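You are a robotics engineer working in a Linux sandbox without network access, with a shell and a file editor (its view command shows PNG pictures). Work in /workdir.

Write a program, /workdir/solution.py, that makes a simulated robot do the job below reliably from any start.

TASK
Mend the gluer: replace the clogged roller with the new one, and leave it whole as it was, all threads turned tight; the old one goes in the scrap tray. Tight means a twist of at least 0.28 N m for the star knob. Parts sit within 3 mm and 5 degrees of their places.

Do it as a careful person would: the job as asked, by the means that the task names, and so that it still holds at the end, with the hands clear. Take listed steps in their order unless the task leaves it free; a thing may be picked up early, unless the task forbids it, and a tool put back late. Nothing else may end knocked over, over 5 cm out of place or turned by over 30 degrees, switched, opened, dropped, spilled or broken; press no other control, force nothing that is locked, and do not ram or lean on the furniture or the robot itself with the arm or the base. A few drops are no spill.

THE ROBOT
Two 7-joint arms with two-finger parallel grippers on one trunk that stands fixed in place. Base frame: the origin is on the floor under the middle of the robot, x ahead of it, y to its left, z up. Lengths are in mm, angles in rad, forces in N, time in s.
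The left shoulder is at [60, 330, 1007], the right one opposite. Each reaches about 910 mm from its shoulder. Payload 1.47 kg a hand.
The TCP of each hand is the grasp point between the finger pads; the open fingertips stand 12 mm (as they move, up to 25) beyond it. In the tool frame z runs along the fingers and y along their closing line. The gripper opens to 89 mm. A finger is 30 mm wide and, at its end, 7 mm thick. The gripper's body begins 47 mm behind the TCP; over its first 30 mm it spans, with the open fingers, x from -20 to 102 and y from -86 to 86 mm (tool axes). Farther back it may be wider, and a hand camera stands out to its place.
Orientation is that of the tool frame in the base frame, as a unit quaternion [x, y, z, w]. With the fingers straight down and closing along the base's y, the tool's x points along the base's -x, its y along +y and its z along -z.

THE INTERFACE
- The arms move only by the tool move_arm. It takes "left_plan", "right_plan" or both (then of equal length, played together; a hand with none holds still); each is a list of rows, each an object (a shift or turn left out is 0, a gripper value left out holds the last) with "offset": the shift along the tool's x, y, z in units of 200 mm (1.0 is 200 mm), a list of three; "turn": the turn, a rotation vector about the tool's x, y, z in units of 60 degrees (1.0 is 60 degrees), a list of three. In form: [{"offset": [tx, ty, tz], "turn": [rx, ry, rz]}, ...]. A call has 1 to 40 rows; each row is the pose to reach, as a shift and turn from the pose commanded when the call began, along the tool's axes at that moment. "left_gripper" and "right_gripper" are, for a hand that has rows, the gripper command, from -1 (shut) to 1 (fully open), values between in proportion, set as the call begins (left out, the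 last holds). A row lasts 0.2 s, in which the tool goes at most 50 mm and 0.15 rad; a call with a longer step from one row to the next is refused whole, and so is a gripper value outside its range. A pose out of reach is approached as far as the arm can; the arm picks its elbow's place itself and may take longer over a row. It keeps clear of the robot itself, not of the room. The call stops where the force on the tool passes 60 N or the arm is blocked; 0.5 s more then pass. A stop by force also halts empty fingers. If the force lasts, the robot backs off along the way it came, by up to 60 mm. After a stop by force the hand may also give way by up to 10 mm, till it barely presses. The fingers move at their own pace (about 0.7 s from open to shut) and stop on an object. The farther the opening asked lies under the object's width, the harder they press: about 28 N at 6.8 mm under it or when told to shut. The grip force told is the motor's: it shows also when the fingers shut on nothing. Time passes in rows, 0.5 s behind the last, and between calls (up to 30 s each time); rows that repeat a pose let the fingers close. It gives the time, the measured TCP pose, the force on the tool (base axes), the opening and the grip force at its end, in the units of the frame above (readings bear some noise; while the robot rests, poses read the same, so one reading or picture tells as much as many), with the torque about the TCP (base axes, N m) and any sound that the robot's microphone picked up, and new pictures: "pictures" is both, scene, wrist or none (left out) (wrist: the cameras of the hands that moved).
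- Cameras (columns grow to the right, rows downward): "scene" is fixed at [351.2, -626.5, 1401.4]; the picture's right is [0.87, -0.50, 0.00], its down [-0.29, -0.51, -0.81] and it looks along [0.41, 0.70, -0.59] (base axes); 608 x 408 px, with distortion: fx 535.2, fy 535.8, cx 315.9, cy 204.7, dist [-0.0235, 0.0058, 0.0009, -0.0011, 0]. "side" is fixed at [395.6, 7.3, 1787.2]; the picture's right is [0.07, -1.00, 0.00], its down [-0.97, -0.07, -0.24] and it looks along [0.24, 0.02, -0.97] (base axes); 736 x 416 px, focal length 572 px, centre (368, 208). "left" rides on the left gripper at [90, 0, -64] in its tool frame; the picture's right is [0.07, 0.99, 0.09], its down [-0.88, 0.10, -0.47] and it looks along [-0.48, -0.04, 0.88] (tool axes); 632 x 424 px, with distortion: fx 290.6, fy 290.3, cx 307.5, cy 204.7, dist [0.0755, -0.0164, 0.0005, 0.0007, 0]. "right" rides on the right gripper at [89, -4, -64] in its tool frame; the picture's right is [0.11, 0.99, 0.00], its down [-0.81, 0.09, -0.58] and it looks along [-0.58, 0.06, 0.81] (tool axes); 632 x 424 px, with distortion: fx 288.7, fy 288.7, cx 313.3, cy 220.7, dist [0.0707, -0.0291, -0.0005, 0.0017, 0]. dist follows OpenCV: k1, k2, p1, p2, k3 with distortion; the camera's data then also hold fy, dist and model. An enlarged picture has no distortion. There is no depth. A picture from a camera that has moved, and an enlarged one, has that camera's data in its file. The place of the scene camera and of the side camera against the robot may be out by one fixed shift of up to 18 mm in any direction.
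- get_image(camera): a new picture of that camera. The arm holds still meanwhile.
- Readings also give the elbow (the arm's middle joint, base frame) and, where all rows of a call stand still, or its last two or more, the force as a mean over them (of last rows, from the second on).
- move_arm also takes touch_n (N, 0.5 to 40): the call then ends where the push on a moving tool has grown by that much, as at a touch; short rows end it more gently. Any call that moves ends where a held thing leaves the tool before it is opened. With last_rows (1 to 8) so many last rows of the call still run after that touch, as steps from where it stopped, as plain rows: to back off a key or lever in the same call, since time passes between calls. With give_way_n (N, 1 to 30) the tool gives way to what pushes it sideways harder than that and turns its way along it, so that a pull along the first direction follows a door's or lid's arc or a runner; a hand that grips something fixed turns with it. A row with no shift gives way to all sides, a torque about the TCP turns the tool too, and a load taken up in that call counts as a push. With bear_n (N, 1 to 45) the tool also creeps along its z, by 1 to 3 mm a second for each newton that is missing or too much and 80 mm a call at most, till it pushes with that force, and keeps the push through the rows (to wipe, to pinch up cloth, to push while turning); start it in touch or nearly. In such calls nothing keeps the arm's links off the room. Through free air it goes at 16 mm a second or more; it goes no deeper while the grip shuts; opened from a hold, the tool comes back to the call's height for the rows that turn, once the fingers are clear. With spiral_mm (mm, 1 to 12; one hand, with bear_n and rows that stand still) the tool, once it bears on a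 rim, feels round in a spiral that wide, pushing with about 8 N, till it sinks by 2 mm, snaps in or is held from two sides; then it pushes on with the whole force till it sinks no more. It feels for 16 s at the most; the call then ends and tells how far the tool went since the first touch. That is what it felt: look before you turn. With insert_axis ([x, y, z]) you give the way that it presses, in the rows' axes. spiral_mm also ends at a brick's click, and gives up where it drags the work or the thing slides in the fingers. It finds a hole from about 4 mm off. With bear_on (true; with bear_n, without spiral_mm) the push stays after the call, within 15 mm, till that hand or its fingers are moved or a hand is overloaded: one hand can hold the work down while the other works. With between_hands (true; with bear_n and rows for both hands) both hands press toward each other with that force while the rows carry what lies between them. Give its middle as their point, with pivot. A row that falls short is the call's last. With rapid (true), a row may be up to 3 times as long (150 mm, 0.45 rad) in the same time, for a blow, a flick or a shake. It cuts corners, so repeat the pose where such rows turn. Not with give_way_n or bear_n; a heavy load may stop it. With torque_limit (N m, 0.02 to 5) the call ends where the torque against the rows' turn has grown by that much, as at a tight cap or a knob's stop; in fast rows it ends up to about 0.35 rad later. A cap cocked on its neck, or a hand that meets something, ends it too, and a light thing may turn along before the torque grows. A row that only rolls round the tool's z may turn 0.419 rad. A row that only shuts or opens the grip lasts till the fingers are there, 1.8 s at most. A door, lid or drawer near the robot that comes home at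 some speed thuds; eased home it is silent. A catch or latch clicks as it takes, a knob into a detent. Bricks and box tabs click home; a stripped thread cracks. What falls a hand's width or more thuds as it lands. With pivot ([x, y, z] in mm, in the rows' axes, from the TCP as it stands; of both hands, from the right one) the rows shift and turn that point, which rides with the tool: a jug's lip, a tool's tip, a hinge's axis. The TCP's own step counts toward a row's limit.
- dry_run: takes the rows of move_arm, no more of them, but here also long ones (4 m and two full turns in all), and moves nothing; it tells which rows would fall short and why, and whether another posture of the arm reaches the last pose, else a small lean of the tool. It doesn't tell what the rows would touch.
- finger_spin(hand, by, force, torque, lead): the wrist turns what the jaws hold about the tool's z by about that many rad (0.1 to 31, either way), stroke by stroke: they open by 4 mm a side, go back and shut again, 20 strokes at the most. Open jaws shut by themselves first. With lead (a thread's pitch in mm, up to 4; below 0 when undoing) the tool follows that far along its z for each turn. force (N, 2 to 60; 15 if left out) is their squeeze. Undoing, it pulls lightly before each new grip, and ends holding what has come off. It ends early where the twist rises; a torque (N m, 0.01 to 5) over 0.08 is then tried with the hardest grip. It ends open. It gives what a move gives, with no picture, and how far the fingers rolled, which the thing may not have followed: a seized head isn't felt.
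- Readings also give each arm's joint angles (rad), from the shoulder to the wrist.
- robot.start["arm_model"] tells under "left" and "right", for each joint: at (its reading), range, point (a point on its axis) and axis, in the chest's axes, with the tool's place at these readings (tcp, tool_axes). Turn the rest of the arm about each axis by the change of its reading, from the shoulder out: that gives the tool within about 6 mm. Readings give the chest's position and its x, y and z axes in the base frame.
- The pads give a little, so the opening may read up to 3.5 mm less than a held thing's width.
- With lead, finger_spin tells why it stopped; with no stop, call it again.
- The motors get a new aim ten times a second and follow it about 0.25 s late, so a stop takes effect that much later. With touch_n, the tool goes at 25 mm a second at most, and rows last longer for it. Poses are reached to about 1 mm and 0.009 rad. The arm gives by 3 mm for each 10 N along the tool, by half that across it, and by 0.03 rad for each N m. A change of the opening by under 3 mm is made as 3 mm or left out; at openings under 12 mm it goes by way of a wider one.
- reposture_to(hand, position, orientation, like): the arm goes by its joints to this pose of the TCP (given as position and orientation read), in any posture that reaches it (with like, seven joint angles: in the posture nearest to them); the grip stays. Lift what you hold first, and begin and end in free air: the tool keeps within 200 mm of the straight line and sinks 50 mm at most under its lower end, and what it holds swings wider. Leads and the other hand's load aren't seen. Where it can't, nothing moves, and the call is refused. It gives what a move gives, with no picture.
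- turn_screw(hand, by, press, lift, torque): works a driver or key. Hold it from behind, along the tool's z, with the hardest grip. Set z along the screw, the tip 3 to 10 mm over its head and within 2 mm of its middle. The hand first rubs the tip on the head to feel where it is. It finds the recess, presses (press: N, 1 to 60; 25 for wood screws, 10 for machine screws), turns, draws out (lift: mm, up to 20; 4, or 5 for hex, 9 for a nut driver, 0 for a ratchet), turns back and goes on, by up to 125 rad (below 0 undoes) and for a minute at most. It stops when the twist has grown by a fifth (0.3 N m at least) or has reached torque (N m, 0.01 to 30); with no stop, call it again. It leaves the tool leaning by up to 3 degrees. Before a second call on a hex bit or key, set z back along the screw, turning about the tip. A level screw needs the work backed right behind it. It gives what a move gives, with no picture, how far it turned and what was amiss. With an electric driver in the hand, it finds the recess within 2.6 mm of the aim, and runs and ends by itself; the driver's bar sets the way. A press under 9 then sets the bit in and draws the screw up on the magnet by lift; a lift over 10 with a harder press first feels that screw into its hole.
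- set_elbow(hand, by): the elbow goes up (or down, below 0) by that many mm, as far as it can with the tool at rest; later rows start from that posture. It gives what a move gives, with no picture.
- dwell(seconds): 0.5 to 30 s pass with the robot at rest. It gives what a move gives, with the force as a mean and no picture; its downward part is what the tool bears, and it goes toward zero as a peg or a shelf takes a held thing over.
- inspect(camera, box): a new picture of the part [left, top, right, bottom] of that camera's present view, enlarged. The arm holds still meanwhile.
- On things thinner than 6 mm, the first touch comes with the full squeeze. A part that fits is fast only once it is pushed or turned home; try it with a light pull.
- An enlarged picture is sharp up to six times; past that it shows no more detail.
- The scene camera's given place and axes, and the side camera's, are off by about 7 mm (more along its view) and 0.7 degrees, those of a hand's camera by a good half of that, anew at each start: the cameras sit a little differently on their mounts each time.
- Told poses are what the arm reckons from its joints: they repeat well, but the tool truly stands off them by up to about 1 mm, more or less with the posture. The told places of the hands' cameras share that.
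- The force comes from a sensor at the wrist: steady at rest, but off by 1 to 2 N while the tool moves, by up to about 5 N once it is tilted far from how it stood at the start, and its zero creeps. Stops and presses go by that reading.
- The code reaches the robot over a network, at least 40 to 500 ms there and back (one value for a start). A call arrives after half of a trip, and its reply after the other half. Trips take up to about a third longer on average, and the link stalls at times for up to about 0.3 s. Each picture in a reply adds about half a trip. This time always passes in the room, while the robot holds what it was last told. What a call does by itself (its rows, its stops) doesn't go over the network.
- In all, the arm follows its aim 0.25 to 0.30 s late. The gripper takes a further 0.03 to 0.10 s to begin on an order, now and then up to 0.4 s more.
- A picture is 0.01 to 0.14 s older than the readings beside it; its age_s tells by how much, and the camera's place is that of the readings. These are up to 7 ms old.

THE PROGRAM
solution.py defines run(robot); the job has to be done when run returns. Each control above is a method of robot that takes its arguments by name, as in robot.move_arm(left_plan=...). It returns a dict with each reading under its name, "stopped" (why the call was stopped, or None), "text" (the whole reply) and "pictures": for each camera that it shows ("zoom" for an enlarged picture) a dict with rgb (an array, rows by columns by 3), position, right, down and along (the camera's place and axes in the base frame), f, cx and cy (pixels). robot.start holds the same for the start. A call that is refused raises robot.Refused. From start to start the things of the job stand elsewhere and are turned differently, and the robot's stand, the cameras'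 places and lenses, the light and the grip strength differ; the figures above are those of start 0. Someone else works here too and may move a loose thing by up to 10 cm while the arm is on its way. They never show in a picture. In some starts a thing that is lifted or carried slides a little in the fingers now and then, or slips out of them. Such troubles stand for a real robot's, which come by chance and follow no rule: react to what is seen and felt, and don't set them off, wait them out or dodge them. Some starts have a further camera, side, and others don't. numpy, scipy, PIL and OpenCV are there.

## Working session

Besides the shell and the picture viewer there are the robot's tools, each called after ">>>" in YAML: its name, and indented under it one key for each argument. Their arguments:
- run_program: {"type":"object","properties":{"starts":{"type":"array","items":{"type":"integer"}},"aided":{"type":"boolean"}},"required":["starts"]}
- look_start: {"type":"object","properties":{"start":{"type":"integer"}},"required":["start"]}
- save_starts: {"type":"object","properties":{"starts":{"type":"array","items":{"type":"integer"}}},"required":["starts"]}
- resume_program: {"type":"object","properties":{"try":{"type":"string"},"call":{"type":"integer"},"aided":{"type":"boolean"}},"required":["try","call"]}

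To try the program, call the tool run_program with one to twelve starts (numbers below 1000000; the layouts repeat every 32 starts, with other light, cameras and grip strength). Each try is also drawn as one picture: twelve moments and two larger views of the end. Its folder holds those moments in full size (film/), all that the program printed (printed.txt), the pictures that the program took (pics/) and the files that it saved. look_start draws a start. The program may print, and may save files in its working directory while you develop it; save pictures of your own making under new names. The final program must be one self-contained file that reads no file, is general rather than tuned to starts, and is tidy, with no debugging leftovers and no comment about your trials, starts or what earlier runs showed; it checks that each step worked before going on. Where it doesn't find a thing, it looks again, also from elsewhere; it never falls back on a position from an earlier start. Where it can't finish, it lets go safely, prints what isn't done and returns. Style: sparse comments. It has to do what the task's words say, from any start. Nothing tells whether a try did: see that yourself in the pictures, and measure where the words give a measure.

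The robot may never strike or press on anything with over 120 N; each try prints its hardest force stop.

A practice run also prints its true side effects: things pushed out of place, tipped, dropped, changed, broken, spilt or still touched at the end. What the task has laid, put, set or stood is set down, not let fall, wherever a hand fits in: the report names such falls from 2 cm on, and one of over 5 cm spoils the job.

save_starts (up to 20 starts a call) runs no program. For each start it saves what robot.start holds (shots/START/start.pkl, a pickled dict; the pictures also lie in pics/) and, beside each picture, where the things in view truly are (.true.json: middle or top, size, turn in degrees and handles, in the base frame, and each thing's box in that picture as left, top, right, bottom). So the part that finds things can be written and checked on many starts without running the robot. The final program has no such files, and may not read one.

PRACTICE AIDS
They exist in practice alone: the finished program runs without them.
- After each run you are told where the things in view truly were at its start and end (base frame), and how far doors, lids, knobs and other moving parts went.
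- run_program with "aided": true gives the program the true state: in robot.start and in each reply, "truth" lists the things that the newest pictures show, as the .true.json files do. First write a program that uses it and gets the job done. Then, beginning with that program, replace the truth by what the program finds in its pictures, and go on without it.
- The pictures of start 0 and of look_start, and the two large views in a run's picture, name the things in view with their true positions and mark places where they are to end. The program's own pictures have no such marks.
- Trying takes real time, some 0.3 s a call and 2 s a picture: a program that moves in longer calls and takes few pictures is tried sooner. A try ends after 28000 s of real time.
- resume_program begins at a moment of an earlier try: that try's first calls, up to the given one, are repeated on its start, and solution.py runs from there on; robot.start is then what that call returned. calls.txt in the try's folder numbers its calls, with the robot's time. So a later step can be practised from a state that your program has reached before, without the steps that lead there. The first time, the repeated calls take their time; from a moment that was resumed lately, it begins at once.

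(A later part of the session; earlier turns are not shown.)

View /workdir/v/a.png

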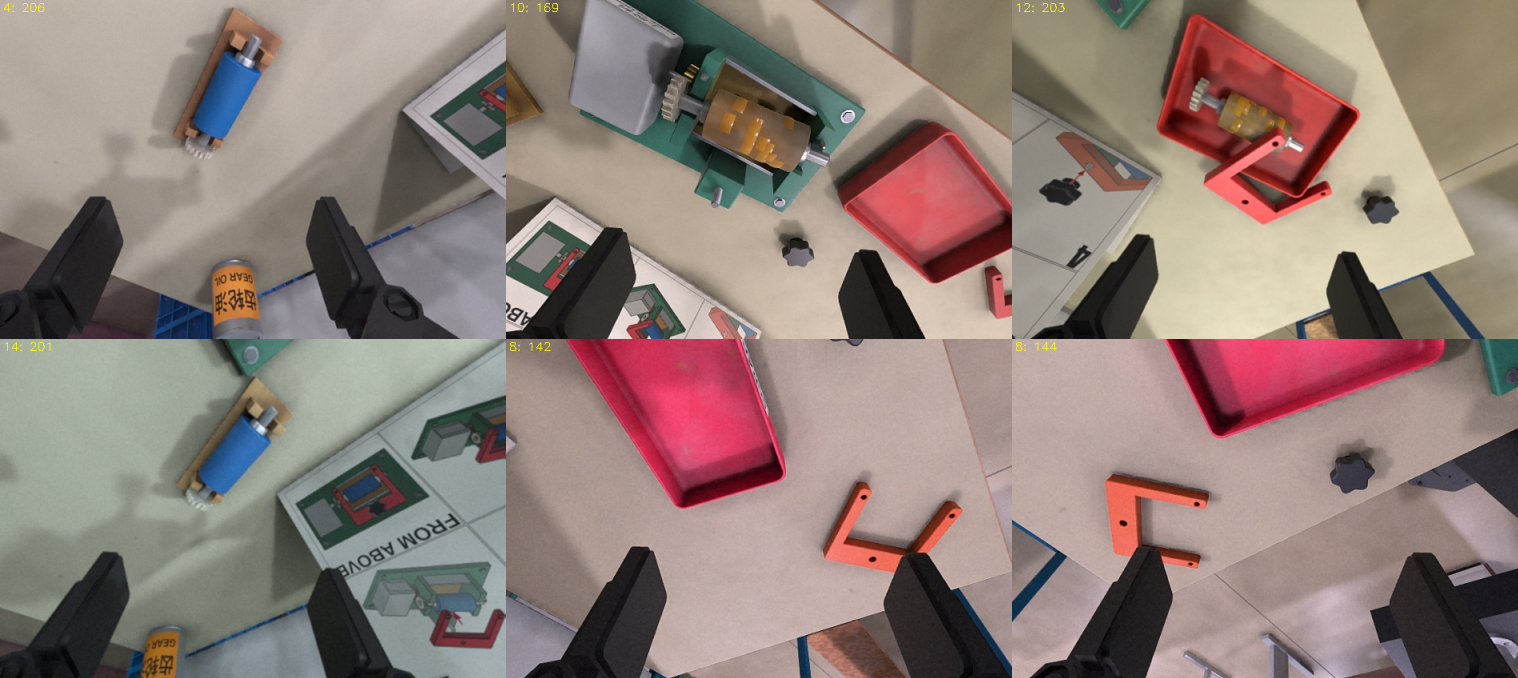

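```bash
cd /workdir && wc -l src/*.py dbg.py && cat src/a_geom.py src/b_shape.py src/c_models.py
```

```text
   98 src/a_geom.py
   93 src/b_shape.py
   78 src/c_models.py
  136 src/d_view.py
  160 src/e_find.py
  162 src/f_arm.py
  591 src/g_job.py
  101 dbg.py
 1419 total
"""Replace the gluer's clogged roller: knob off, yoke off, swap rollers, yoke on, knob tight."""
import copy
import math

import cv2
import numpy as np
from scipy.spatial.transform import Rotation

# Lengths are in mm and angles in degrees. Poses are 4 x 4 matrices.
EX, EY, EZ = np.eye(3)


class Trouble(Exception):
    pass


class Slipped(Trouble):
    pass


def vec(*values):
    return np.array(values, float)


def norm(v):
    return float(np.linalg.norm(v))


def unit(v):
    v = np.asarray(v, float)
    return v / np.maximum(np.linalg.norm(v, axis=-1, keepdims=True), 1e-9)


def wrap(angle, period=360.0):
    return (angle + period / 2) % period - period / 2


def turn(rotvec):
    return Rotation.from_rotvec(np.asarray(rotvec, float), degrees=True).as_matrix()


def rotvec(R):
    return Rotation.from_matrix(R).as_rotvec(degrees=True)


def pose(p=(0, 0, 0), R=None):
    T = np.eye(4)
    T[:3, 3] = p
    if R is not None:
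        T[:3, :3] = R
    return T


def flat(p, yaw):
    return pose(p, turn(yaw * EZ))


def nudge(x):
    return pose(x[:3], turn(x[3:6]))


def tilt(axis, angle):
    return pose(R=turn(angle * axis))


def shifted(T, by):
    return pose(by) @ T


def inv(T):
    return pose(-T[:3, :3].T @ T[:3, 3], T[:3, :3].T)


def apply(T, points):
    return np.asarray(points, float) @ T[:3, :3].T + T[:3, 3]


def heading(v):
    return math.degrees(math.atan2(v[1], v[0]))


def ray(yaw):
    return vec(math.cos(math.radians(yaw)), math.sin(math.radians(yaw)), 0)


def between(a, b):
    return math.degrees(math.acos(np.clip(unit(a) @ unit(b), -1, 1)))


def rectangle(x0, x1, y0, y1):
    return [(x0, y0), (x1, y0), (x1, y1), (x0, y1)]


def circle(r, n=16, centre=(0, 0)):
    a = np.arange(n) * 2 * math.pi / n
    return np.c_[np.cos(a), np.sin(a)] * r + centre


# ---------------------------------------------------------------- shapes

RED, GREEN, BLUE, ANY = range(4)
ALONG_Y = pose(R=turn(-90 * EX))


class Shape:
    """Convex solids, which hide things, and samples of rounded edges, which are fitted."""

    def __init__(self):
        self.solids = []
        self.edges = np.zeros((0, 14))

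    def solid(self, polygon, z0, z1, frame=None):
        a = np.asarray(polygon, float)
        side = unit(np.roll(a, -1, 0) - a)
        n = np.r_[np.c_[side[:, 1], -side[:, 0], 0 * side[:, 0]], [EZ, -EZ]]
        d = np.r_[(n[:-2, :2] * a).sum(1), z1, -z0]
        if frame is not None:
            n = n @ frame[:3, :3].T
            d = d + n @ frame[:3, 3]
        self.solids.append((n, d))
        return self

    def edge(self, a, b, n1, n2, radius, colour, frame, margin=0.0, gap=2.5):
        length = norm(b - a) - 2 * margin
        if length <= 0:
            return
        frame = np.eye(4) if frame is None else frame
        t = unit(b - a)
        count = max(1, round(length / gap))
        s = margin + (np.arange(count) + 0.5) * length / count
        core = apply(frame, a + s[:, None] * t - radius * (n1 + n2) / (1 + n1 @ n2))
        rest = np.r_[(np.array([t, n1, n2]) @ frame[:3, :3].T).ravel(), radius, colour]
        self.edges = np.r_[self.edges, np.c_[core, np.tile(rest, (count, 1))]]

    def outline(self, polygon, z0, z1, colour, fillet=0.0, corner=0.0, frame=None, faces=(-1, 1), uprights=True):
        a = np.c_[np.asarray(polygon, float), np.zeros(len(polygon))]
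        b = np.roll(a, -1, 0)
        out = np.cross(unit(b - a), EZ)
        for i in range(len(a)):
            for s in faces:
                z = EZ * (z1 if s > 0 else z0)
                self.edge(a[i] + z, b[i] + z, out[i], s * EZ, fillet, colour, frame, corner)
            if uprights and np.cross(out[i - 1], out[i])[2] > 0:
                self.edge(a[i] + z0 * EZ, a[i] + z1 * EZ, out[i - 1], out[i], corner, colour, frame, fillet + 0.5)
        return self

    def block(self, x0, x1, y0, y1, z0, z1, colour=None, **options):
        polygon = rectangle(x0, x1, y0, y1)
        if colour is not None:
            self.outline(polygon, z0, z1, colour, **options)
        return self.solid(polygon, z0, z1)

    def rod(self, r, z0, z1, colour=None, frame=None, fillet=0.0, faces=(-1, 1)):
        if colour is not None:
            self.outline(circle(r, max(16, int(2.5 * r))), z0, z1, colour, fillet, 0, frame, faces, False)
            self.outline(rectangle(-r, r, -r, r), z0, z1, colour, fillet, r, frame, ())
        return self.solid(circle(r), z0, z1, frame)

    def grown(self, by):
        shape = Shape()
        shape.solids = [(n, limit + by) for n, limit in self.solids]
        return shape

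    def hides(self, T, points, eye):
        local = inv(T)
        p = apply(local, points)
        d = apply(local, eye) - p
        hidden = np.zeros(len(p), bool)
        for n, limit in self.solids:
            room, rate = limit - 0.6 - p @ n.T, d @ n.T
            t = room / np.where(abs(rate) < 1e-9, 1e-9, rate)
            enter = np.where(rate < -1e-9, t, 0).max(1)
            leave = np.where(rate >= -1e-9, t, 1).min(1)
            hidden |= leave > enter
        return hidden


def fingertip(width):
    """How far the fingertips stand beyond the TCP at this opening."""
    return math.sqrt(55 ** 2 - (width / 2 - 8.9) ** 2) - 30


def fingers(width):
    tip, shape = fingertip(width), Shape()
    for s in (-1, 1):
        for half, thick, z1 in ((17.5, 10, tip + 3), (17.5, 16, tip - 10), (19, 45, tip - 34)):
            y = sorted((s * (width / 2 - 2), s * (width / 2 + thick)))
            shape.block(-half, half, *y, -60, z1)
    return shape


# ---------------------------------------------------------------- the gluer's parts

# The gluer's frame has its origin in the middle of the yoke, x toward the knob and y away from the motor.
BENCH = -82
STUD = vec(42, 0, 0)
KNOB_SEAT = pose(STUD + 22 * EZ)
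ROLLER_SEAT = pose((-21, 0, -16))
PITCH = 1.25
YOKE_PLAN = [(-59, -62), (59, -62), (59, 62), (-59, 62), (-59, 48), (25, 48), (25, -48), (-59, -48)]


def yoke_shape():
    shape = Shape().outline(YOKE_PLAN, -8, 8, RED, 1, 4)
    return shape.block(25, 58, -61, 61, -8, 8).block(-58, 58, 48, 62, -8, 8).block(-58, 58, -62, -48, -8, 8)


def knob_shape():
    star = circle(1, 48) * (19.65 + 2.3 * np.cos(np.arange(48) * math.pi / 4))[:, None]
    shape = Shape().outline(star, -0.5, 13.7, ANY, 2).rod(17, 0, 13.5).rod(11, -14, 0, ANY, faces=(-1,))
    for yaw in (0, 60, 120):
        shape.solid([(21.5, 0), (17, 5), (-17, 5), (-21.5, 0), (-17, -5), (17, -5)], 0, 13.5, flat((0, 0, 0), yaw))
    return shape


def roller_shape(colour):
    """The axis runs along y, with the gear at -y."""
    shape = Shape().rod(21.2, -40, 40, colour, ALONG_Y, 1.5).rod(18.2, -74, -66, ANY, ALONG_Y)
    for r, y0, y1, faces in ((9.5, 40, 46, (1,)), (9.5, -46, -40, (-1,)), (6, 46, 66, (1,)), (6, -66, -46, ())):
        shape.rod(r, y0, y1, ANY, ALONG_Y, faces=faces)
    return shape


def frame_shape():
    shape = Shape().block(-82, 73, -164, 99, BENCH, -71, GREEN, fillet=1, corner=6)
    shape.block(-61, 19, 48, 60, -71, -8).block(-61, 19, -60, -48, -71, -8).block(-60, 19, -48, 48, -71, -36)
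    return shape.block(25, 58, -19, 19, -71, -8).block(-52, 42, -160, -94, -71, -22)


def tray_shape():
    return Shape().outline(rectangle(-100, 100, -65, 65), -17.5, 17.5, RED, 1, 8)


def redness(r, g, b):
    return (r - g - np.maximum(g - b, 0)) / (r + g) / 0.2


def blueness(r, g, b):
    return (b - np.maximum(r, g)) / (b + np.maximum(r, g)) / 0.15 - 0.6


def brownness(r, g, b):
    return np.minimum(r - b, 3 * (g - b)) / (r + b) / 0.1 - np.clip(redness(r, g, b) - 0.5, 0, 9) * 2


def darkness(r, g, b):
    colour = np.std([r, g, b], axis=0) / np.mean([r, g, b], axis=0)
    return np.maximum((0.75 - g) / 0.4, (b - r) / (b + r) / 0.12) - np.clip(colour - 0.25, 0, 9) * 8


class Part:
    """A loose thing: its shape, its plan view and colour, and where it was last seen.

    `rest` is the height of its middle over the bench and `width` its width where it is gripped.
    """

    def __init__(self, name, shape, plan, period, tone, rest, width=0.0):
        self.name, self.shape, self.plan, self.period = name, shape, np.asarray(plan, float), period
        self.tone, self.rest, self.width = tone, rest, width
        self.envelope = shape.grown(6)
        self.pose = None


FRAME = frame_shape()
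YOKE = Part("yoke", yoke_shape(), YOKE_PLAN, 360, redness, 8, 34)
KNOB = Part("knob", knob_shape(), circle(21), 60, darkness, 14, 39)
OLD = Part("clogged roller", roller_shape(ANY), rectangle(-21, 21, -40, 40), 180, brownness, 21, 41.5)
NEW = Part("new roller", roller_shape(BLUE), rectangle(-21, 21, -40, 40), 180, blueness, 21, 41)
TRAY = Part("scrap tray", tray_shape(), rectangle(-100, 100, -65, 65), 180, redness, 17.5)
```

```bash
cd /workdir && cat src/d_view.py src/e_find.py
```

```text
# ---------------------------------------------------------------- pictures and model fitting

class View:
    """A picture with its camera. `fix` corrects the camera's given place; `masks` hide parts of it."""

    def __init__(self, picture, fix=None, masks=()):
        self.rgb = np.asarray(picture["rgb"], np.float32)
        self.given = pose(picture["position"], np.c_[picture["right"], picture["down"], picture["along"]])
        self.fix = np.eye(4) if fix is None else fix
        self.focal = vec(picture["f"], picture.get("fy", picture["f"]))
        self.centre = vec(picture["cx"], picture["cy"])
        self.dist = np.asarray(picture.get("dist", np.zeros(5)), float)
        self.masks = list(masks)
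        self.size = vec(*self.rgb.shape[1::-1])

    @property
    def camera(self):
        return self.given @ self.fix

    def project(self, points, camera=None):
        c = apply(inv(self.camera if camera is None else camera), points)
        z = np.maximum(c[..., 2], 1e-3)
        x, y = c[..., 0] / z, c[..., 1] / z
        k1, k2, p1, p2, k3 = self.dist
        r = np.minimum(x * x + y * y, 2.5)
        g = 1 + r * (k1 + r * (k2 + r * k3))
        xy = np.stack([x * g + 2 * p1 * x * y + p2 * (r + 2 * x * x), y * g + p1 * (r + 2 * y * y) + 2 * p2 * x * y], -1)
        return xy * self.focal + self.centre

    def scale(self, points):
        """Pixels per mm at these points."""
        return self.focal[0] / np.linalg.norm(points - self.camera[:3, 3], axis=-1)

    def inside(self, uv, margin=0):
        return ((uv >= margin) & (uv <= self.size - 1 - margin)).all(-1)

    def sees(self, points, parts=(), margin=2):
        seen = self.inside(self.project(points), margin)
        for shape, T in [*self.masks, *parts]:
            if seen.any():
                seen[seen] = ~shape.hides(T, points[seen], self.camera[:3, 3])
        return seen

    def sample(self, uv, image=None):
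        image = self.rgb if image is None else image
        grid = np.clip(uv, -9, 9999).astype(np.float32).reshape(len(uv), -1, 2)
        out = cv2.remap(image, grid, None, cv2.INTER_LINEAR, borderMode=cv2.BORDER_REPLICATE)
        return out.reshape(uv.shape[:-1] + image.shape[2:])


def contour(view, shape, T, parts):
    """The visible silhouette of a shape: points in its own frame, pixels, outward normals, colours."""
    core, along, n1, n2 = (shape.edges[:, i:i + 3] for i in (0, 3, 6, 9))
    sight = core - apply(inv(T), view.camera[:3, 3])
    out = unit(np.cross(along, sight))
    out *= np.sign((out * (n1 + n2)).sum(1))[:, None]
    points = core + out * shape.edges[:, 12:13]
    keep = (sight * n1).sum(1) * (sight * n2).sum(1) < 0
    keep[keep] = view.sees(apply(T, points[keep] + 0.3 * out[keep]), parts, 4)
    points, along, out = points[keep], along[keep], out[keep]
    uv = view.project(apply(T, points))
    normal = unit(view.project(apply(T, points + 0.1 * along)) - uv)[:, ::-1] * (1, -1)
    normal *= np.sign((normal * (view.project(apply(T, points + 0.1 * out)) - uv)).sum(1))[:, None]
    return points, uv, normal, shape.edges[keep, 13].astype(int)


CONTRAST = np.array([[1, -1, 0], [-1, 1, 0], [-1, 0, 1], [0, 0, 0]], float)


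def find_edges(view, uv, normal, colours, reach):
    """Along each normal, the offset of the best edge within reach, and its strength."""
    steps = np.arange(-reach - 2, reach + 2.1, 0.5)
    across = normal[:, ::-1] * (1, -1)
    line = uv[:, None] + steps[None, :, None] * normal[:, None]
    profile = sum(view.sample(line + k * across[:, None]) for k in (-1.2, 0, 1.2)) / 3
    drop = profile[:, :-4] + profile[:, 1:-3] - profile[:, 3:-1] - profile[:, 4:]
    strength = np.where((colours == ANY)[:, None], np.linalg.norm(drop, axis=2) * 0.5,
                        (drop * CONTRAST[colours][:, None]).sum(2)) / 2
    steps = steps[2:-2]
    left, mid, right = strength[:, :-2], strength[:, 1:-1], strength[:, 2:]
    merit = np.where((mid >= left) & (mid > right) & (mid > 0), np.sqrt(abs(mid)), 0)
    merit = merit * np.exp(-0.5 * (steps[1:-1] / reach) ** 2)
    i, k = np.arange(len(uv)), merit.argmax(1)
    a, b, c = left[i, k], mid[i, k], right[i, k]
    offset = steps[1:-1][k] + 0.25 * (a - c) / np.minimum(a - 2 * b + c, -1e-6)
    found = merit[i, k] > 0
    return np.where(found, offset, 0), np.where(found, b, 0)


def fit(views, place, spread, reaches=(14, 9, 6, 4, 3, 2.5, 2.5), others=(), calibrate=False, start=None):
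    """Fits the parts `place(x)` to the edges in the views; `spread` is how far each x is expected from 0.

    Returns x and the share of the silhouette that was found. With `calibrate` the camera's fix is fitted too.
    """
    n = len(spread)
    spread = np.r_[spread, 0.3, [5, 5, 5, 0.6, 0.6, 0.6] if calibrate else []]
    x = np.zeros(len(spread))
    if start is not None:
        x[:n] = start
    fix, share = views[0].fix, 0.0

    def errors(x):
        poses = [T for _, T in place(x[:n])]
        lens = fix @ nudge(x[n + 1:]) if calibrate else None
        return np.concatenate([
            ((v.project(apply(poses[i], p), v.given @ lens if calibrate else None) - goal) * normal).sum(1) + x[n]
            for v, i, p, goal, normal, _ in matches])

    for reach in reaches:
        parts, matches = place(x[:n]), []
        for view in views:
            for i, (shape, T) in enumerate(parts):
                points, uv, normal, colours = contour(view, shape, T, [*parts, *others])
                if len(points):
                    offset, strength = find_edges(view, uv, normal, colours, reach)
                    matches.append((view, i, points, uv + offset[:, None] * normal, normal, strength))
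        if sum(len(m[2]) for m in matches) < 12:
            return x[:n], 0.0
        strength = np.concatenate([m[5] for m in matches])
        slack = np.concatenate([np.maximum(1, 0.5 * v.scale(apply(parts[i][1], p))) for v, i, p, *_ in matches])
        trust = np.clip((strength - 3) / 12, 0, 1)
        e = errors(x) / slack
        J = np.array([(errors(x + 0.01 * d) / slack - e) / 0.01 for d in np.eye(len(x))]).T
        step = np.zeros(len(x))
        for scale in (0.6, 0.4, 0.25, 0.2, 0.2):
            scale *= reach
            w = trust / (1 + ((e + J @ step) / scale) ** 2) ** 2 / (scale + 0.5) ** 2
            step = -np.linalg.solve(J.T @ (J * w[:, None]) + np.diag(spread ** -2.0), J.T @ (w * e) + x / spread ** 2)
        x = x + step
        share = np.sum((abs(e + J @ step) < 1.0) & (strength > 6)) / max(len(e), 30)
        if calibrate:
            for view in views:
                view.fix = fix @ nudge(x[n + 1:])
    return x[:n], share


# ---------------------------------------------------------------- finding things

def overhead(view, centre, radius, cell, others):
    """The picture laid out on the level square round `centre`: points, colours, and which are in sight."""
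    steps = np.arange(-radius, radius + 0.1, cell)
    points = centre + np.stack([*np.meshgrid(steps, steps), np.zeros((len(steps),) * 2)], -1)
    seen = view.sees(points.reshape(-1, 3), others).reshape(points.shape[:2])
    return points, view.sample(view.project(points), cv2.GaussianBlur(view.rgb, (0, 0), 1)) + 4, seen


def stencil(plan, yaw, cell):
    size = np.linalg.norm(plan, axis=1).max()
    half = int(1.3 * size / cell) + 2
    inside = np.zeros((2 * half + 1,) * 2, np.uint8)
    corners = plan @ turn(yaw * EZ)[:2, :2].T / cell + half
    cv2.fillPoly(inside, [np.round(corners * 16).astype(np.int32)], 1, shift=4)
    gap = cv2.distanceTransform(1 - inside, cv2.DIST_L2, 3) * cell
    ring = (gap > 2) & (gap < 0.3 * size + 2)
    return (inside / inside.sum() - ring / ring.sum()).astype(np.float32)


def candidates(view, part, centre, radius, others=(), count=3, cell=2.5):
    """The likeliest poses of a part that lies level at the height of `centre`, with their scores."""
    size = np.linalg.norm(part.plan, axis=1).max()
    points, rgb, seen = overhead(view, centre, radius + 1.3 * size, cell, others)
    if seen.sum() < 100:
        return []
    light = rgb[seen][rgb[seen][:, 1] >= np.median(rgb[seen][:, 1])]
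    tone = np.clip(part.tone(*np.moveaxis(rgb / np.median(light, axis=0), -1, 0)), 0, 1) * seen
    yaws = np.arange(0, part.period, 10)
    scores = np.array([cv2.filter2D(tone.astype(np.float32), -1, stencil(part.plan, yaw, cell)) for yaw in yaws])
    best = scores.max(0) * (np.linalg.norm(points - centre, axis=2) <= radius)
    found = []
    while len(found) < count and best.max() > 0.2:
        i = np.unravel_index(best.argmax(), best.shape)
        found.append((float(best[i]), flat(points[i], yaws[scores[:, i[0], i[1]].argmax()])))
        best[np.linalg.norm(points - points[i], axis=2) < 0.7 * size] = 0
    return found


def refine(views, part, guess, spread=(8, 8, 6, 1, 1, 8), reaches=(12, 8, 5, 4, 3, 2.5), others=()):
    x, share = fit(views, lambda x: [(part.shape, guess @ nudge(x))], spread, reaches, others)
    return guess @ nudge(x), share


def find(views, part, centre, radius, others=(), spread=(8, 8, 6, 1, 1, 8)):
    """The best-fitting pose of a part near `centre`, and how well it fits."""
    guesses = sorted((c for v in views for c in candidates(v, part, centre, radius, others)), key=lambda c: -c[0])
    turns = {KNOB: (0, 20, 40), OLD: (0, 180), NEW: (0, 180)}.get(part, (0,))
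    best = None, 0.0
    for score, guess in guesses[:4]:
        for yaw in turns:
            T, share = refine(views, part, guess @ flat((0, 0, 0), yaw), spread, others=others)
            if share > best[1]:
                best = T, share
        if best[1] > 0.75:
            break
    return best


def gluer_parts(G):
    return [(YOKE.shape, G), (FRAME, G)]


def gluer_clutter(G):
    return [(OLD.shape, G @ ROLLER_SEAT), (Shape().rod(23, -14, 18), G @ KNOB_SEAT)]


def find_gluer(view, centre):
    """The pose of the assembled gluer in one view, tried over a range of heights, and how well it fits."""
    guesses = [c for dz in range(-90, 91, 30) for c in candidates(view, YOKE, centre + dz * EZ, 330, (), 1, 4)]
    best = None, 0.0
    for score, G in sorted(guesses, key=lambda c: -c[0])[:4]:
        for reaches in ((14, 10, 7), (6, 4, 3, 2.5)):
            x, share = fit([view], lambda x: gluer_parts(G @ flat(x[:3], x[3])), (25, 25, 25, 10), reaches,
                           gluer_clutter(G))
            G = G @ flat(x[:3], x[3])
        if share > best[1]:
            best = G, share
    return best


def chroma(rgb):
    return np.log(rgb[..., [0, 2]] / rgb[..., 1:2])


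def bench_chroma(views, G):
    rim = Shape().outline(rectangle(-94, 85, -176, 111), 0, BENCH, ANY, faces=(1,), uprights=False).edges[:, :3]
    rim, parts = apply(G, rim), gluer_parts(G) + gluer_clutter(G)
    return np.median(np.concatenate([chroma(v.sample(v.project(rim)) + 4)[v.sees(rim, parts)] for v in views]), axis=0)


HAND = np.array([(x, y, -47) for x in (-20, 20) for y in (-80, -45, 45, 80)]
                + [(x, y, -47) for x in (60, 105) for y in (-25, 25)])


class Bench:
    """A map of where the bench was bare when last seen."""
    CELL, CORNER = 5, vec(-250, -850)

    def __init__(self, G):
        x, y = np.meshgrid(np.arange(self.CORNER[0], 400, self.CELL), np.arange(self.CORNER[1], 850, self.CELL))
        self.gluer, self.points = G, apply(G, np.stack([x, y, np.full(x.shape, BENCH)], -1))
        self.by_gluer = (abs(x) < 100) & (abs(y) < 400)
        self.places = self.points[(x > -95) & (x < 130) & (x % 15 == 0) & (y % 15 == 0)]
        self.bare, self.votes, self.room = np.zeros(x.shape, bool), np.zeros(x.shape, int), np.zeros(x.shape)

    def in_sight(self, view):
        eye = view.camera[:3, 3] - self.points
        seen = eye[..., 2] > 0.45 * np.linalg.norm(eye, axis=2)
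        seen[seen] = view.sees(self.points[seen], margin=6)
        return seen

    def survey(self, view, colour):
        """Counts as bare what has the bench's colour and no edges."""
        rgb, seen = cv2.GaussianBlur(view.rgb, (0, 0), 1.5) + 4, self.in_sight(view)
        tint = cv2.GaussianBlur(chroma(rgb), (0, 0), 1.5)
        change = cv2.morphologyEx(np.dstack([np.log(rgb[..., 1]), tint]), cv2.MORPH_GRADIENT, np.ones((5, 5)))
        plain = (change < (0.16, 0.035, 0.05)).all(2) & (rgb[..., 1] > 45)
        plain &= np.linalg.norm(tint - colour, axis=2) < np.where(rgb.max(2) > 245, 0.25, 0.11)
        bare = view.sample(view.project(self.points), plain.astype(np.float32)) > 0.5
        self.votes[seen] = np.clip(self.votes + 2 * bare - 1, -1, 2)[seen]
        self.bare[seen] = (bare & (self.votes > 0))[seen]
        self.measure()

    def notice(self, view, colour):
        """Marks things of quite another colour; unlike edges, these can't be the hand's shadow."""
        rgb = view.sample(view.project(self.points), cv2.GaussianBlur(view.rgb, (0, 0), 2)) + 4
        odd = (np.linalg.norm(chroma(rgb) - colour, axis=2) > 0.3) | (rgb[..., 1] < 30)
        self.bare[odd & self.in_sight(view)] = False
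        self.measure()

    def measure(self):
        """Finds for each cell the distance to the nearest thing, edge or place not yet seen."""
        taken = np.pad(~self.bare, 1, constant_values=True).astype(np.uint8)
        _, labels, stats, _ = cv2.connectedComponentsWithStats(taken)
        taken[stats[labels, cv2.CC_STAT_AREA] <= 4] = 0
        room = cv2.distanceTransform(1 - taken, cv2.DIST_L2, 5)[1:-1, 1:-1] * self.CELL
        _, labels = cv2.connectedComponents((room > 9).astype(np.uint8))
        self.room = room * (np.isin(labels, labels[self.by_gluer]) & (labels > 0))

    def cells(self, points):
        index = np.round((apply(inv(self.gluer), points)[..., :2] - self.CORNER) / self.CELL).astype(int)
        return np.clip(index[..., 1], 0, len(self.bare) - 1), np.clip(index[..., 0], 0, len(self.bare[0]) - 1)

    def clearance(self, points):
        return self.room[self.cells(points)].min(-1)

    def occupy(self, points):
        taken = np.zeros(self.bare.shape, np.uint8)
        cv2.fillConvexPoly(taken, cv2.convexHull(np.c_[self.cells(points)[::-1]].astype(np.int32)), 1)
        self.bare = self.bare & (taken == 0)
        self.measure()

    def crowds(self, tool):
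        """Whether the hand's body would meet the gluer or stand over something at the back of the bench."""
        points = apply(tool, HAND)
        x, y, z = apply(inv(self.gluer), points).T
        behind = (x > 95 + 0.35 * (z - BENCH)) & (self.room[self.cells(points)] < 5)
        return bool((behind | (abs(x) < 72) & (abs(y) < 82) & (z < 22)).any())
```

```bash
cd /workdir && cat src/f_arm.py; cat dbg.py
```

```text
# ---------------------------------------------------------------- the arms

DOWN = pose(R=np.diag([-1.0, 1.0, -1.0]))
WIDEST = 88.8


class Arm:
    """One arm. `aim` follows the commanded pose, from which the robot counts its rows."""

    def __init__(self, robot, side):
        self.robot, self.side = robot, side
        self.sign = 1 if side == "left" else -1
        self.shoulder = vec(*robot.start["chest position"]) + (60, 330 * self.sign, 0)
        self.fix = np.eye(4)
        self.gluer = self.bench = self.bench_colour = self.load = self.hold = self.origin = None
        self.read(robot.start)
        self.aim = self.pose

    def read(self, reply):
        own = {key[len(self.side) + 1:]: value for key, value in reply.items() if key.startswith(self.side + "_")}
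        self.pose = pose(own["position"], Rotation.from_quat(own["orientation"]).as_matrix())
        self.force = vec(*own.get("mean force", own["ft_force"]))
        self.torque = vec(*own["wrist_torque"])
        self.width, self.stopped = own["width"], reply.get("stopped")
        return reply

    def azimuth(self, point):
        return heading(point - self.shoulder)

    def split(self, T):
        """Position, lean and yaw; the yaw is counted within the wrist's own range."""
        lean = unit(np.cross(-EZ, T[:3, 2])) * between(-EZ, T[:3, 2])
        yaw, azimuth = heading(-turn(-lean) @ T[:3, 0]), self.azimuth(T[:3, 3])
        return np.r_[T[:3, 3], lean, azimuth + self.sign * (self.sign * (yaw - azimuth) % 360)]

    def roll(self, T):
        return abs(self.split(T)[6] - self.azimuth(T[:3, 3]))

    def winding(self, T):
        return abs(self.roll(T) - self.roll(self.aim))

    def stretch(self, T):
        """The distance from the shoulder to the wrist with the tool at this pose."""
        d = self.shoulder - T[:3, 3] + 247 * T[:3, 2]
        along = d @ T[:3, 2]
        return math.hypot(norm(d - along * T[:3, 2]) - 76, along)

    def reaches(self, T):
        if not 280 < self.stretch(T) < 630 or self.stretch(self.overhead(T)) > 642:
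            return False
        return 22 < self.roll(T) < 338

    def overhead(self, T):
        """The same pose, raised to where the hand and its load clear the things on the bench."""
        _, aside, height = apply(inv(self.gluer), T[:3, 3])
        return shifted(T, max(0, np.interp(aside * self.sign, (220, 320), (85, 35)) - height) * EZ)

    def vantage(self, point, roll, distance, lean=0, aside=0):
        """A pose from which the camera looks at a point."""
        azimuth = self.azimuth(point)
        for extra in range(0, 60, 2):
            T = tilt(ray(azimuth + aside - 90), lean) @ tilt(ray(azimuth - 90), extra)
            T = shifted(T @ tilt(EZ, azimuth + self.sign * roll) @ DOWN @ pose(-distance * EZ), point)
            if self.stretch(T) < 620:
                break
        return T

    def play(self, poses, opening=None, **options):
        steps = [inv(self.aim) @ T for T in poses]
        options[self.side + "_plan"] = [
            {"offset": (T[:3, 3] / 200).tolist(), "turn": (rotvec(T[:3, :3]) / 60).tolist()} for T in steps]
        if opening is not None:
            options[self.side + "_gripper"] = float(np.clip(opening / WIDEST * 2 - 1, -1, 1))
        reply = self.read(self.robot.move_arm(**options))
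        self.aim = self.pose if self.stopped else poses[-1]
        if self.load:
            self.load.pose = self.pose @ self.hold
            if self.width < self.load.width - 9:
                part, self.load, self.aim = self.load, None, self.pose
                raise Slipped(f"the {part.name} slipped out of the fingers")
        return reply

    def path(self, goal, step, turn_step=7.0):
        a, b = self.split(self.aim), self.split(goal)
        count = math.ceil(max(norm((b - a)[:3]) / step, (norm((b - a)[3:6]) + abs((b - a)[6])) / turn_step, 1))
        return [pose(x[:3], turn(x[3:6]) @ turn(x[6] * EZ)) @ DOWN for x in np.linspace(a, b, count + 1)[1:]]

    def move(self, goal, opening=None, step=40.0):
        """Moves through free air."""
        poses = self.path(goal, min(step, 30) if self.load else step)
        for i in range(0, len(poses), 24):
            self.play(poses[i:i + 24], opening)
            if self.stopped:
                raise Trouble(f"the {self.side} arm was stopped on its way ({self.stopped})")
        drift = inv(self.aim) @ self.pose
        self.aim = self.aim @ nudge(np.r_[drift[:3, 3], rotvec(drift[:3, :3])] * (0.5 if self.off(goal) < 3 else 1))

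    def travel(self, goal, opening=None):
        if norm((goal - self.aim)[:2, 3]) > 30 or abs(self.split(goal)[6] - self.split(self.aim)[6]) > 20:
            for stop in (self.overhead(self.aim), self.overhead(goal)):
                if norm(stop - self.aim) > 1:
                    self.move(stop, opening if norm(stop - goal) < 1 else None)
            if self.off(stop) > 8:
                self.move(self.folded())
                self.unfold()
                self.move(stop)
        if self.off(goal) > 1.5 or opening is not None and abs(opening - self.width) > 3:
            self.move(goal, opening)

    def settle(self, goal):
        for _ in range(4):
            self.move(goal)
            if self.off(goal) < 0.6:
                return
        if self.off(goal) > 2.5:
            raise Trouble(f"the {self.side} arm does not reach its pose")

    def off(self, goal):
        error = inv(goal) @ self.pose
        return max(norm(error[:3, 3]), norm(rotvec(error[:3, :3])))

    def lower(self, goal, touch, step=1.5):
        """Goes down to a pose or to the first touch; tells by how much it stays above the pose."""
        poses = self.path(goal, step)
        for i in range(0, len(poses), 40):
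            self.play(poses[i:i + 40], touch_n=touch)
            if self.stopped:
                break
        return self.pose[2, 3] - goal[2, 3]

    def rise(self, by, opening=None):
        self.move(shifted(self.aim, by * EZ), opening, step=12)

    def still(self, rows=3, **options):
        return self.play([self.aim] * rows, **options)

    def shut(self):
        self.still(4, opening=0)

    def release(self, opening):
        self.load = None
        self.still(opening=opening)

    def look(self):
        picture = self.still(1, pictures="wrist")["pictures"][self.side]
        load = [(self.load.envelope, self.load.pose)] if self.load else []
        return View(picture, self.fix, [(fingers(self.width), self.pose), *load])

    def folded(self, ahead=440, aside=-80):
        return flat(self.shoulder + (ahead, aside * self.sign, 23), 10 * self.sign) @ DOWN

    def unfold(self):
        """Takes the elbow-up posture that leaves all joints room."""
        goal = self.folded()
        self.read(self.robot.reposture_to(
            hand=self.side, position=goal[:3, 3].tolist(), like=[0.2, 0.1, 0, 1.7, 0, 1.5, -2.7],
            orientation=Rotation.from_matrix(goal[:3, :3]).as_quat().tolist()))
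        self.aim = self.pose

    def retire(self):
        point = np.r_[self.shoulder[:2] + (520, 230 * self.sign), self.gluer[2, 3] + 140]
        self.travel(self.vantage(point, self.roll(self.aim), 0))


# ================= debug layer (development only)
import sys, time, pickle, traceback
np.set_printoptions(precision=1, suppress=True, linewidth=220)
LOG = open('log.txt', 'w'); S = dict(n=0, truth={}, job=None, t=0, views=[])
def log(*a): print(*a, file=LOG, flush=True)
def callers():
    f = sys._getframe(2); names = []
    while f and len(names) < 9:
        n = f.f_code.co_name
        if n not in names and n not in ('<lambda>', 'action', 'persist', 'wrapper', 'run', '_run', '<module>', '<genexpr>', '<listcomp>', 'play', 'still', 'move'): names.append(n)
        if n in ('run', '_run'): break
        f = f.f_back
    return '<'.join(names[:3])
def rel(arm, T):
    if arm.gluer is None: return T[:3, 3]
    return (inv(arm.gluer) @ T)[:3, 3]
_read = Arm.read
def read(self, reply):
    r = _read(self, reply)
    if 'text' in reply and hasattr(self, 'aim'):
        S['n'] += 1; S['t'] = reply['time']
        extra = [l for l in reply['text'].split('\n') if l and not l.startswith(('left_', 'right_', 'chest', 'time', 'left joints', 'right joints'))]
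        log('%3d %6.1f %s %-36s' % (S['n'], reply['time'], self.side[0], callers()), rel(self, self.pose), 'r%.0f l%.0f s%.0f q' % (self.roll(self.pose), between(self.pose[:3, 2], -EZ), self.stretch(self.pose)), ' '.join('%.1f' % q for q in reply[self.side + '_joint angles']),
            'w', self.width, 'f', self.force, 'tq %.2f %.2f %.2f' % tuple(self.torque), *[e.replace('the force on the tool changed by as much as','touch').replace(' hand)',')')[:150] for e in extra])
    for t in reply.get('truth', []) or []:
        if 'centre' in t: S['truth'][t['name']] = (S['n'], t)
    return r
Arm.read = read
NAMES = {'yoke': 'bearing yoke', 'knob': 'star knob', 'clogged roller': 'clogged roller', 'new roller': 'roller', 'scrap tray': 'scrap tray'}
def versus(part):
    if part.pose is None: return ''
    own = 'at %s yaw %.1f tilt %.1f' % (part.pose[:3, 3], heading(part.pose[:3, 0]), between(part.pose[:3, 2], EZ))
    if NAMES[part.name] not in S['truth']: return own
    n, t = S['truth'][NAMES[part.name]]
    U = flat(t['centre'], t['yaw'] + (90 if part in (YOKE, OLD, NEW) else 0))
    if part in (OLD, NEW): U = U @ pose((0, 5, 0))
    return own + ' ERR %s %.1f (tilt %s age %d)' % (part.pose[:3, 3] - U[:3, 3], wrap(heading(part.pose[:3, 0]) - heading(U[:3, 0]), 360 if part in (OLD, NEW) else part.period), t['tilt'], S['n'] - n)
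_fit = fit
def fit(*a, **k):
    r = _fit(*a, **k); S.setdefault('shares', []).append(round(float(r[1]), 2)); return r
def traced(name, show):
    f = getattr(Job, name)
    def wrapper(self, *a, **k):
        S['job'] = self; n0 = len(S.setdefault('shares', [])); t = time.process_time()
        part = next((x for x in a if isinstance(x, Part)), None) or next((x.load for x in a if isinstance(x, Arm)), None)
        r = f(self, *a, **k)
        log('      >>', name, part.name if part else '', show(self, a, r, part), S['shares'][n0:][-14:], 'cpu %.1f' % (time.process_time() - t))
        return r
    setattr(Job, name, wrapper)
traced('spot', lambda j, a, r, p: '%s %s' % (r, versus(p)))
traced('inspect_hold', lambda j, a, r, p: 'hold %s %s' % (a[0].hold[:3, 3], versus(p)))
traced('calibrate', lambda j, a, r, p: 'G %s %.1f fix %s %s' % (a[0].gluer[:3, 3], heading(a[0].gluer[:3, 0]), a[0].fix[:3, 3], rotvec(a[0].fix[:3, :3])))
_fp = free_place
def free_place(arm, bench, part, grasp, *a):
    t = time.process_time(); r = _fp(arm, bench, part, grasp, *a)
    log('      >> place', part.name, None if r is None else (rel(arm, r), bench.clearance(apply(r, footprint(part, grasp)))), 'cpu %.1f' % (time.process_time() - t)); return r
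traced('turn_knob', lambda j, a, r, p: 'by %.1f knob %s twist %.2f' % (a[0], np.round(rel(j.main, KNOB.pose), 2).tolist(), j.twist()))
_look = Arm.look
def look(self):
    v = _look(self)
    S['views'].append(dict(n=S['n'], who=callers(), side=self.side, given=v.given, fix=v.fix, focal=v.focal, centre=v.centre, dist=v.dist, jpg=cv2.imencode('.png', v.rgb.astype(np.uint8))[1], tool=self.pose, w=self.width, G=self.gluer,
                           load=self.load.name if self.load else None, hold=self.hold, poses={p.name: p.pose for p in (YOKE, KNOB, OLD, NEW, TRAY)}, truth={k: t for k, (n, t) in S['truth'].items() if n == S['n']}))
    return v
Arm.look = look
import os
STEPS = ['prepare', 'knob_off', 'yoke_off', 'scrap_old_roller', 'fit_new_roller', 'yoke_on', 'knob_on', 'check']
ALL = (YOKE, KNOB, OLD, NEW, TRAY); STATES = {}
def checkpoint(name):
    f = getattr(Job, name)
    def wrapper(self):
        if S.get('resume'):
            if S['resume'][0] != name: return
            n, job, arms, poses = S.pop('resume')[1]; S['n'] = n
            for arm, d in zip(self.arms, arms): arm.__dict__.update(d); arm.bench = job['bench']
            self.__dict__.update(job); self.main = getattr(self, job['main'])
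            for p, T in zip(ALL, poses): p.pose = T
        if self.main is not None:
            STATES[name] = (S['t'], copy.deepcopy((S['n'], {**{k: v for k, v in self.__dict__.items() if k not in ('left', 'right', 'arms', 'robot')}, 'main': self.main.side}, [{k: v for k, v in a.__dict__.items() if k not in ('robot', 'bench')} for a in self.arms], [p.pose for p in ALL])))
            STATES[name][1][1]['bench'] = STATES[name][1][1]['bench'].__dict__
            pickle.dump(STATES, open('states.pkl', 'wb'))
        log('=====', name, 'after call', S['n'])
        return f(self)
    setattr(Job, name, wrapper)
for _n in STEPS: checkpoint(_n)
_run = run
def run(robot):
    t = time.time()
    try:
        if robot.start['time'] > 1:
            st = pickle.load(open('/workdir/runs/' + open('/workdir/resume.txt').read().strip() + '/states.pkl', 'rb'))
            name = min(st, key=lambda k: abs(st[k][0] - robot.start['time'])); state = st[name][1]
            b = Bench(np.eye(4)); b.__dict__.update(state[1]['bench']); state[1]['bench'] = b
            S['resume'] = (name, state); S['t'] = robot.start['time']
        _run(robot)
    except Exception:
        log(traceback.format_exc()); print(traceback.format_exc()[-700:])
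    finally:
        pickle.dump(S['views'], open('views.pkl', 'wb'))
        log('calls', S['n'], 'pictures', len(S['views']), 'sim', S['t'], 'real %.0f' % (time.time() - t))
```

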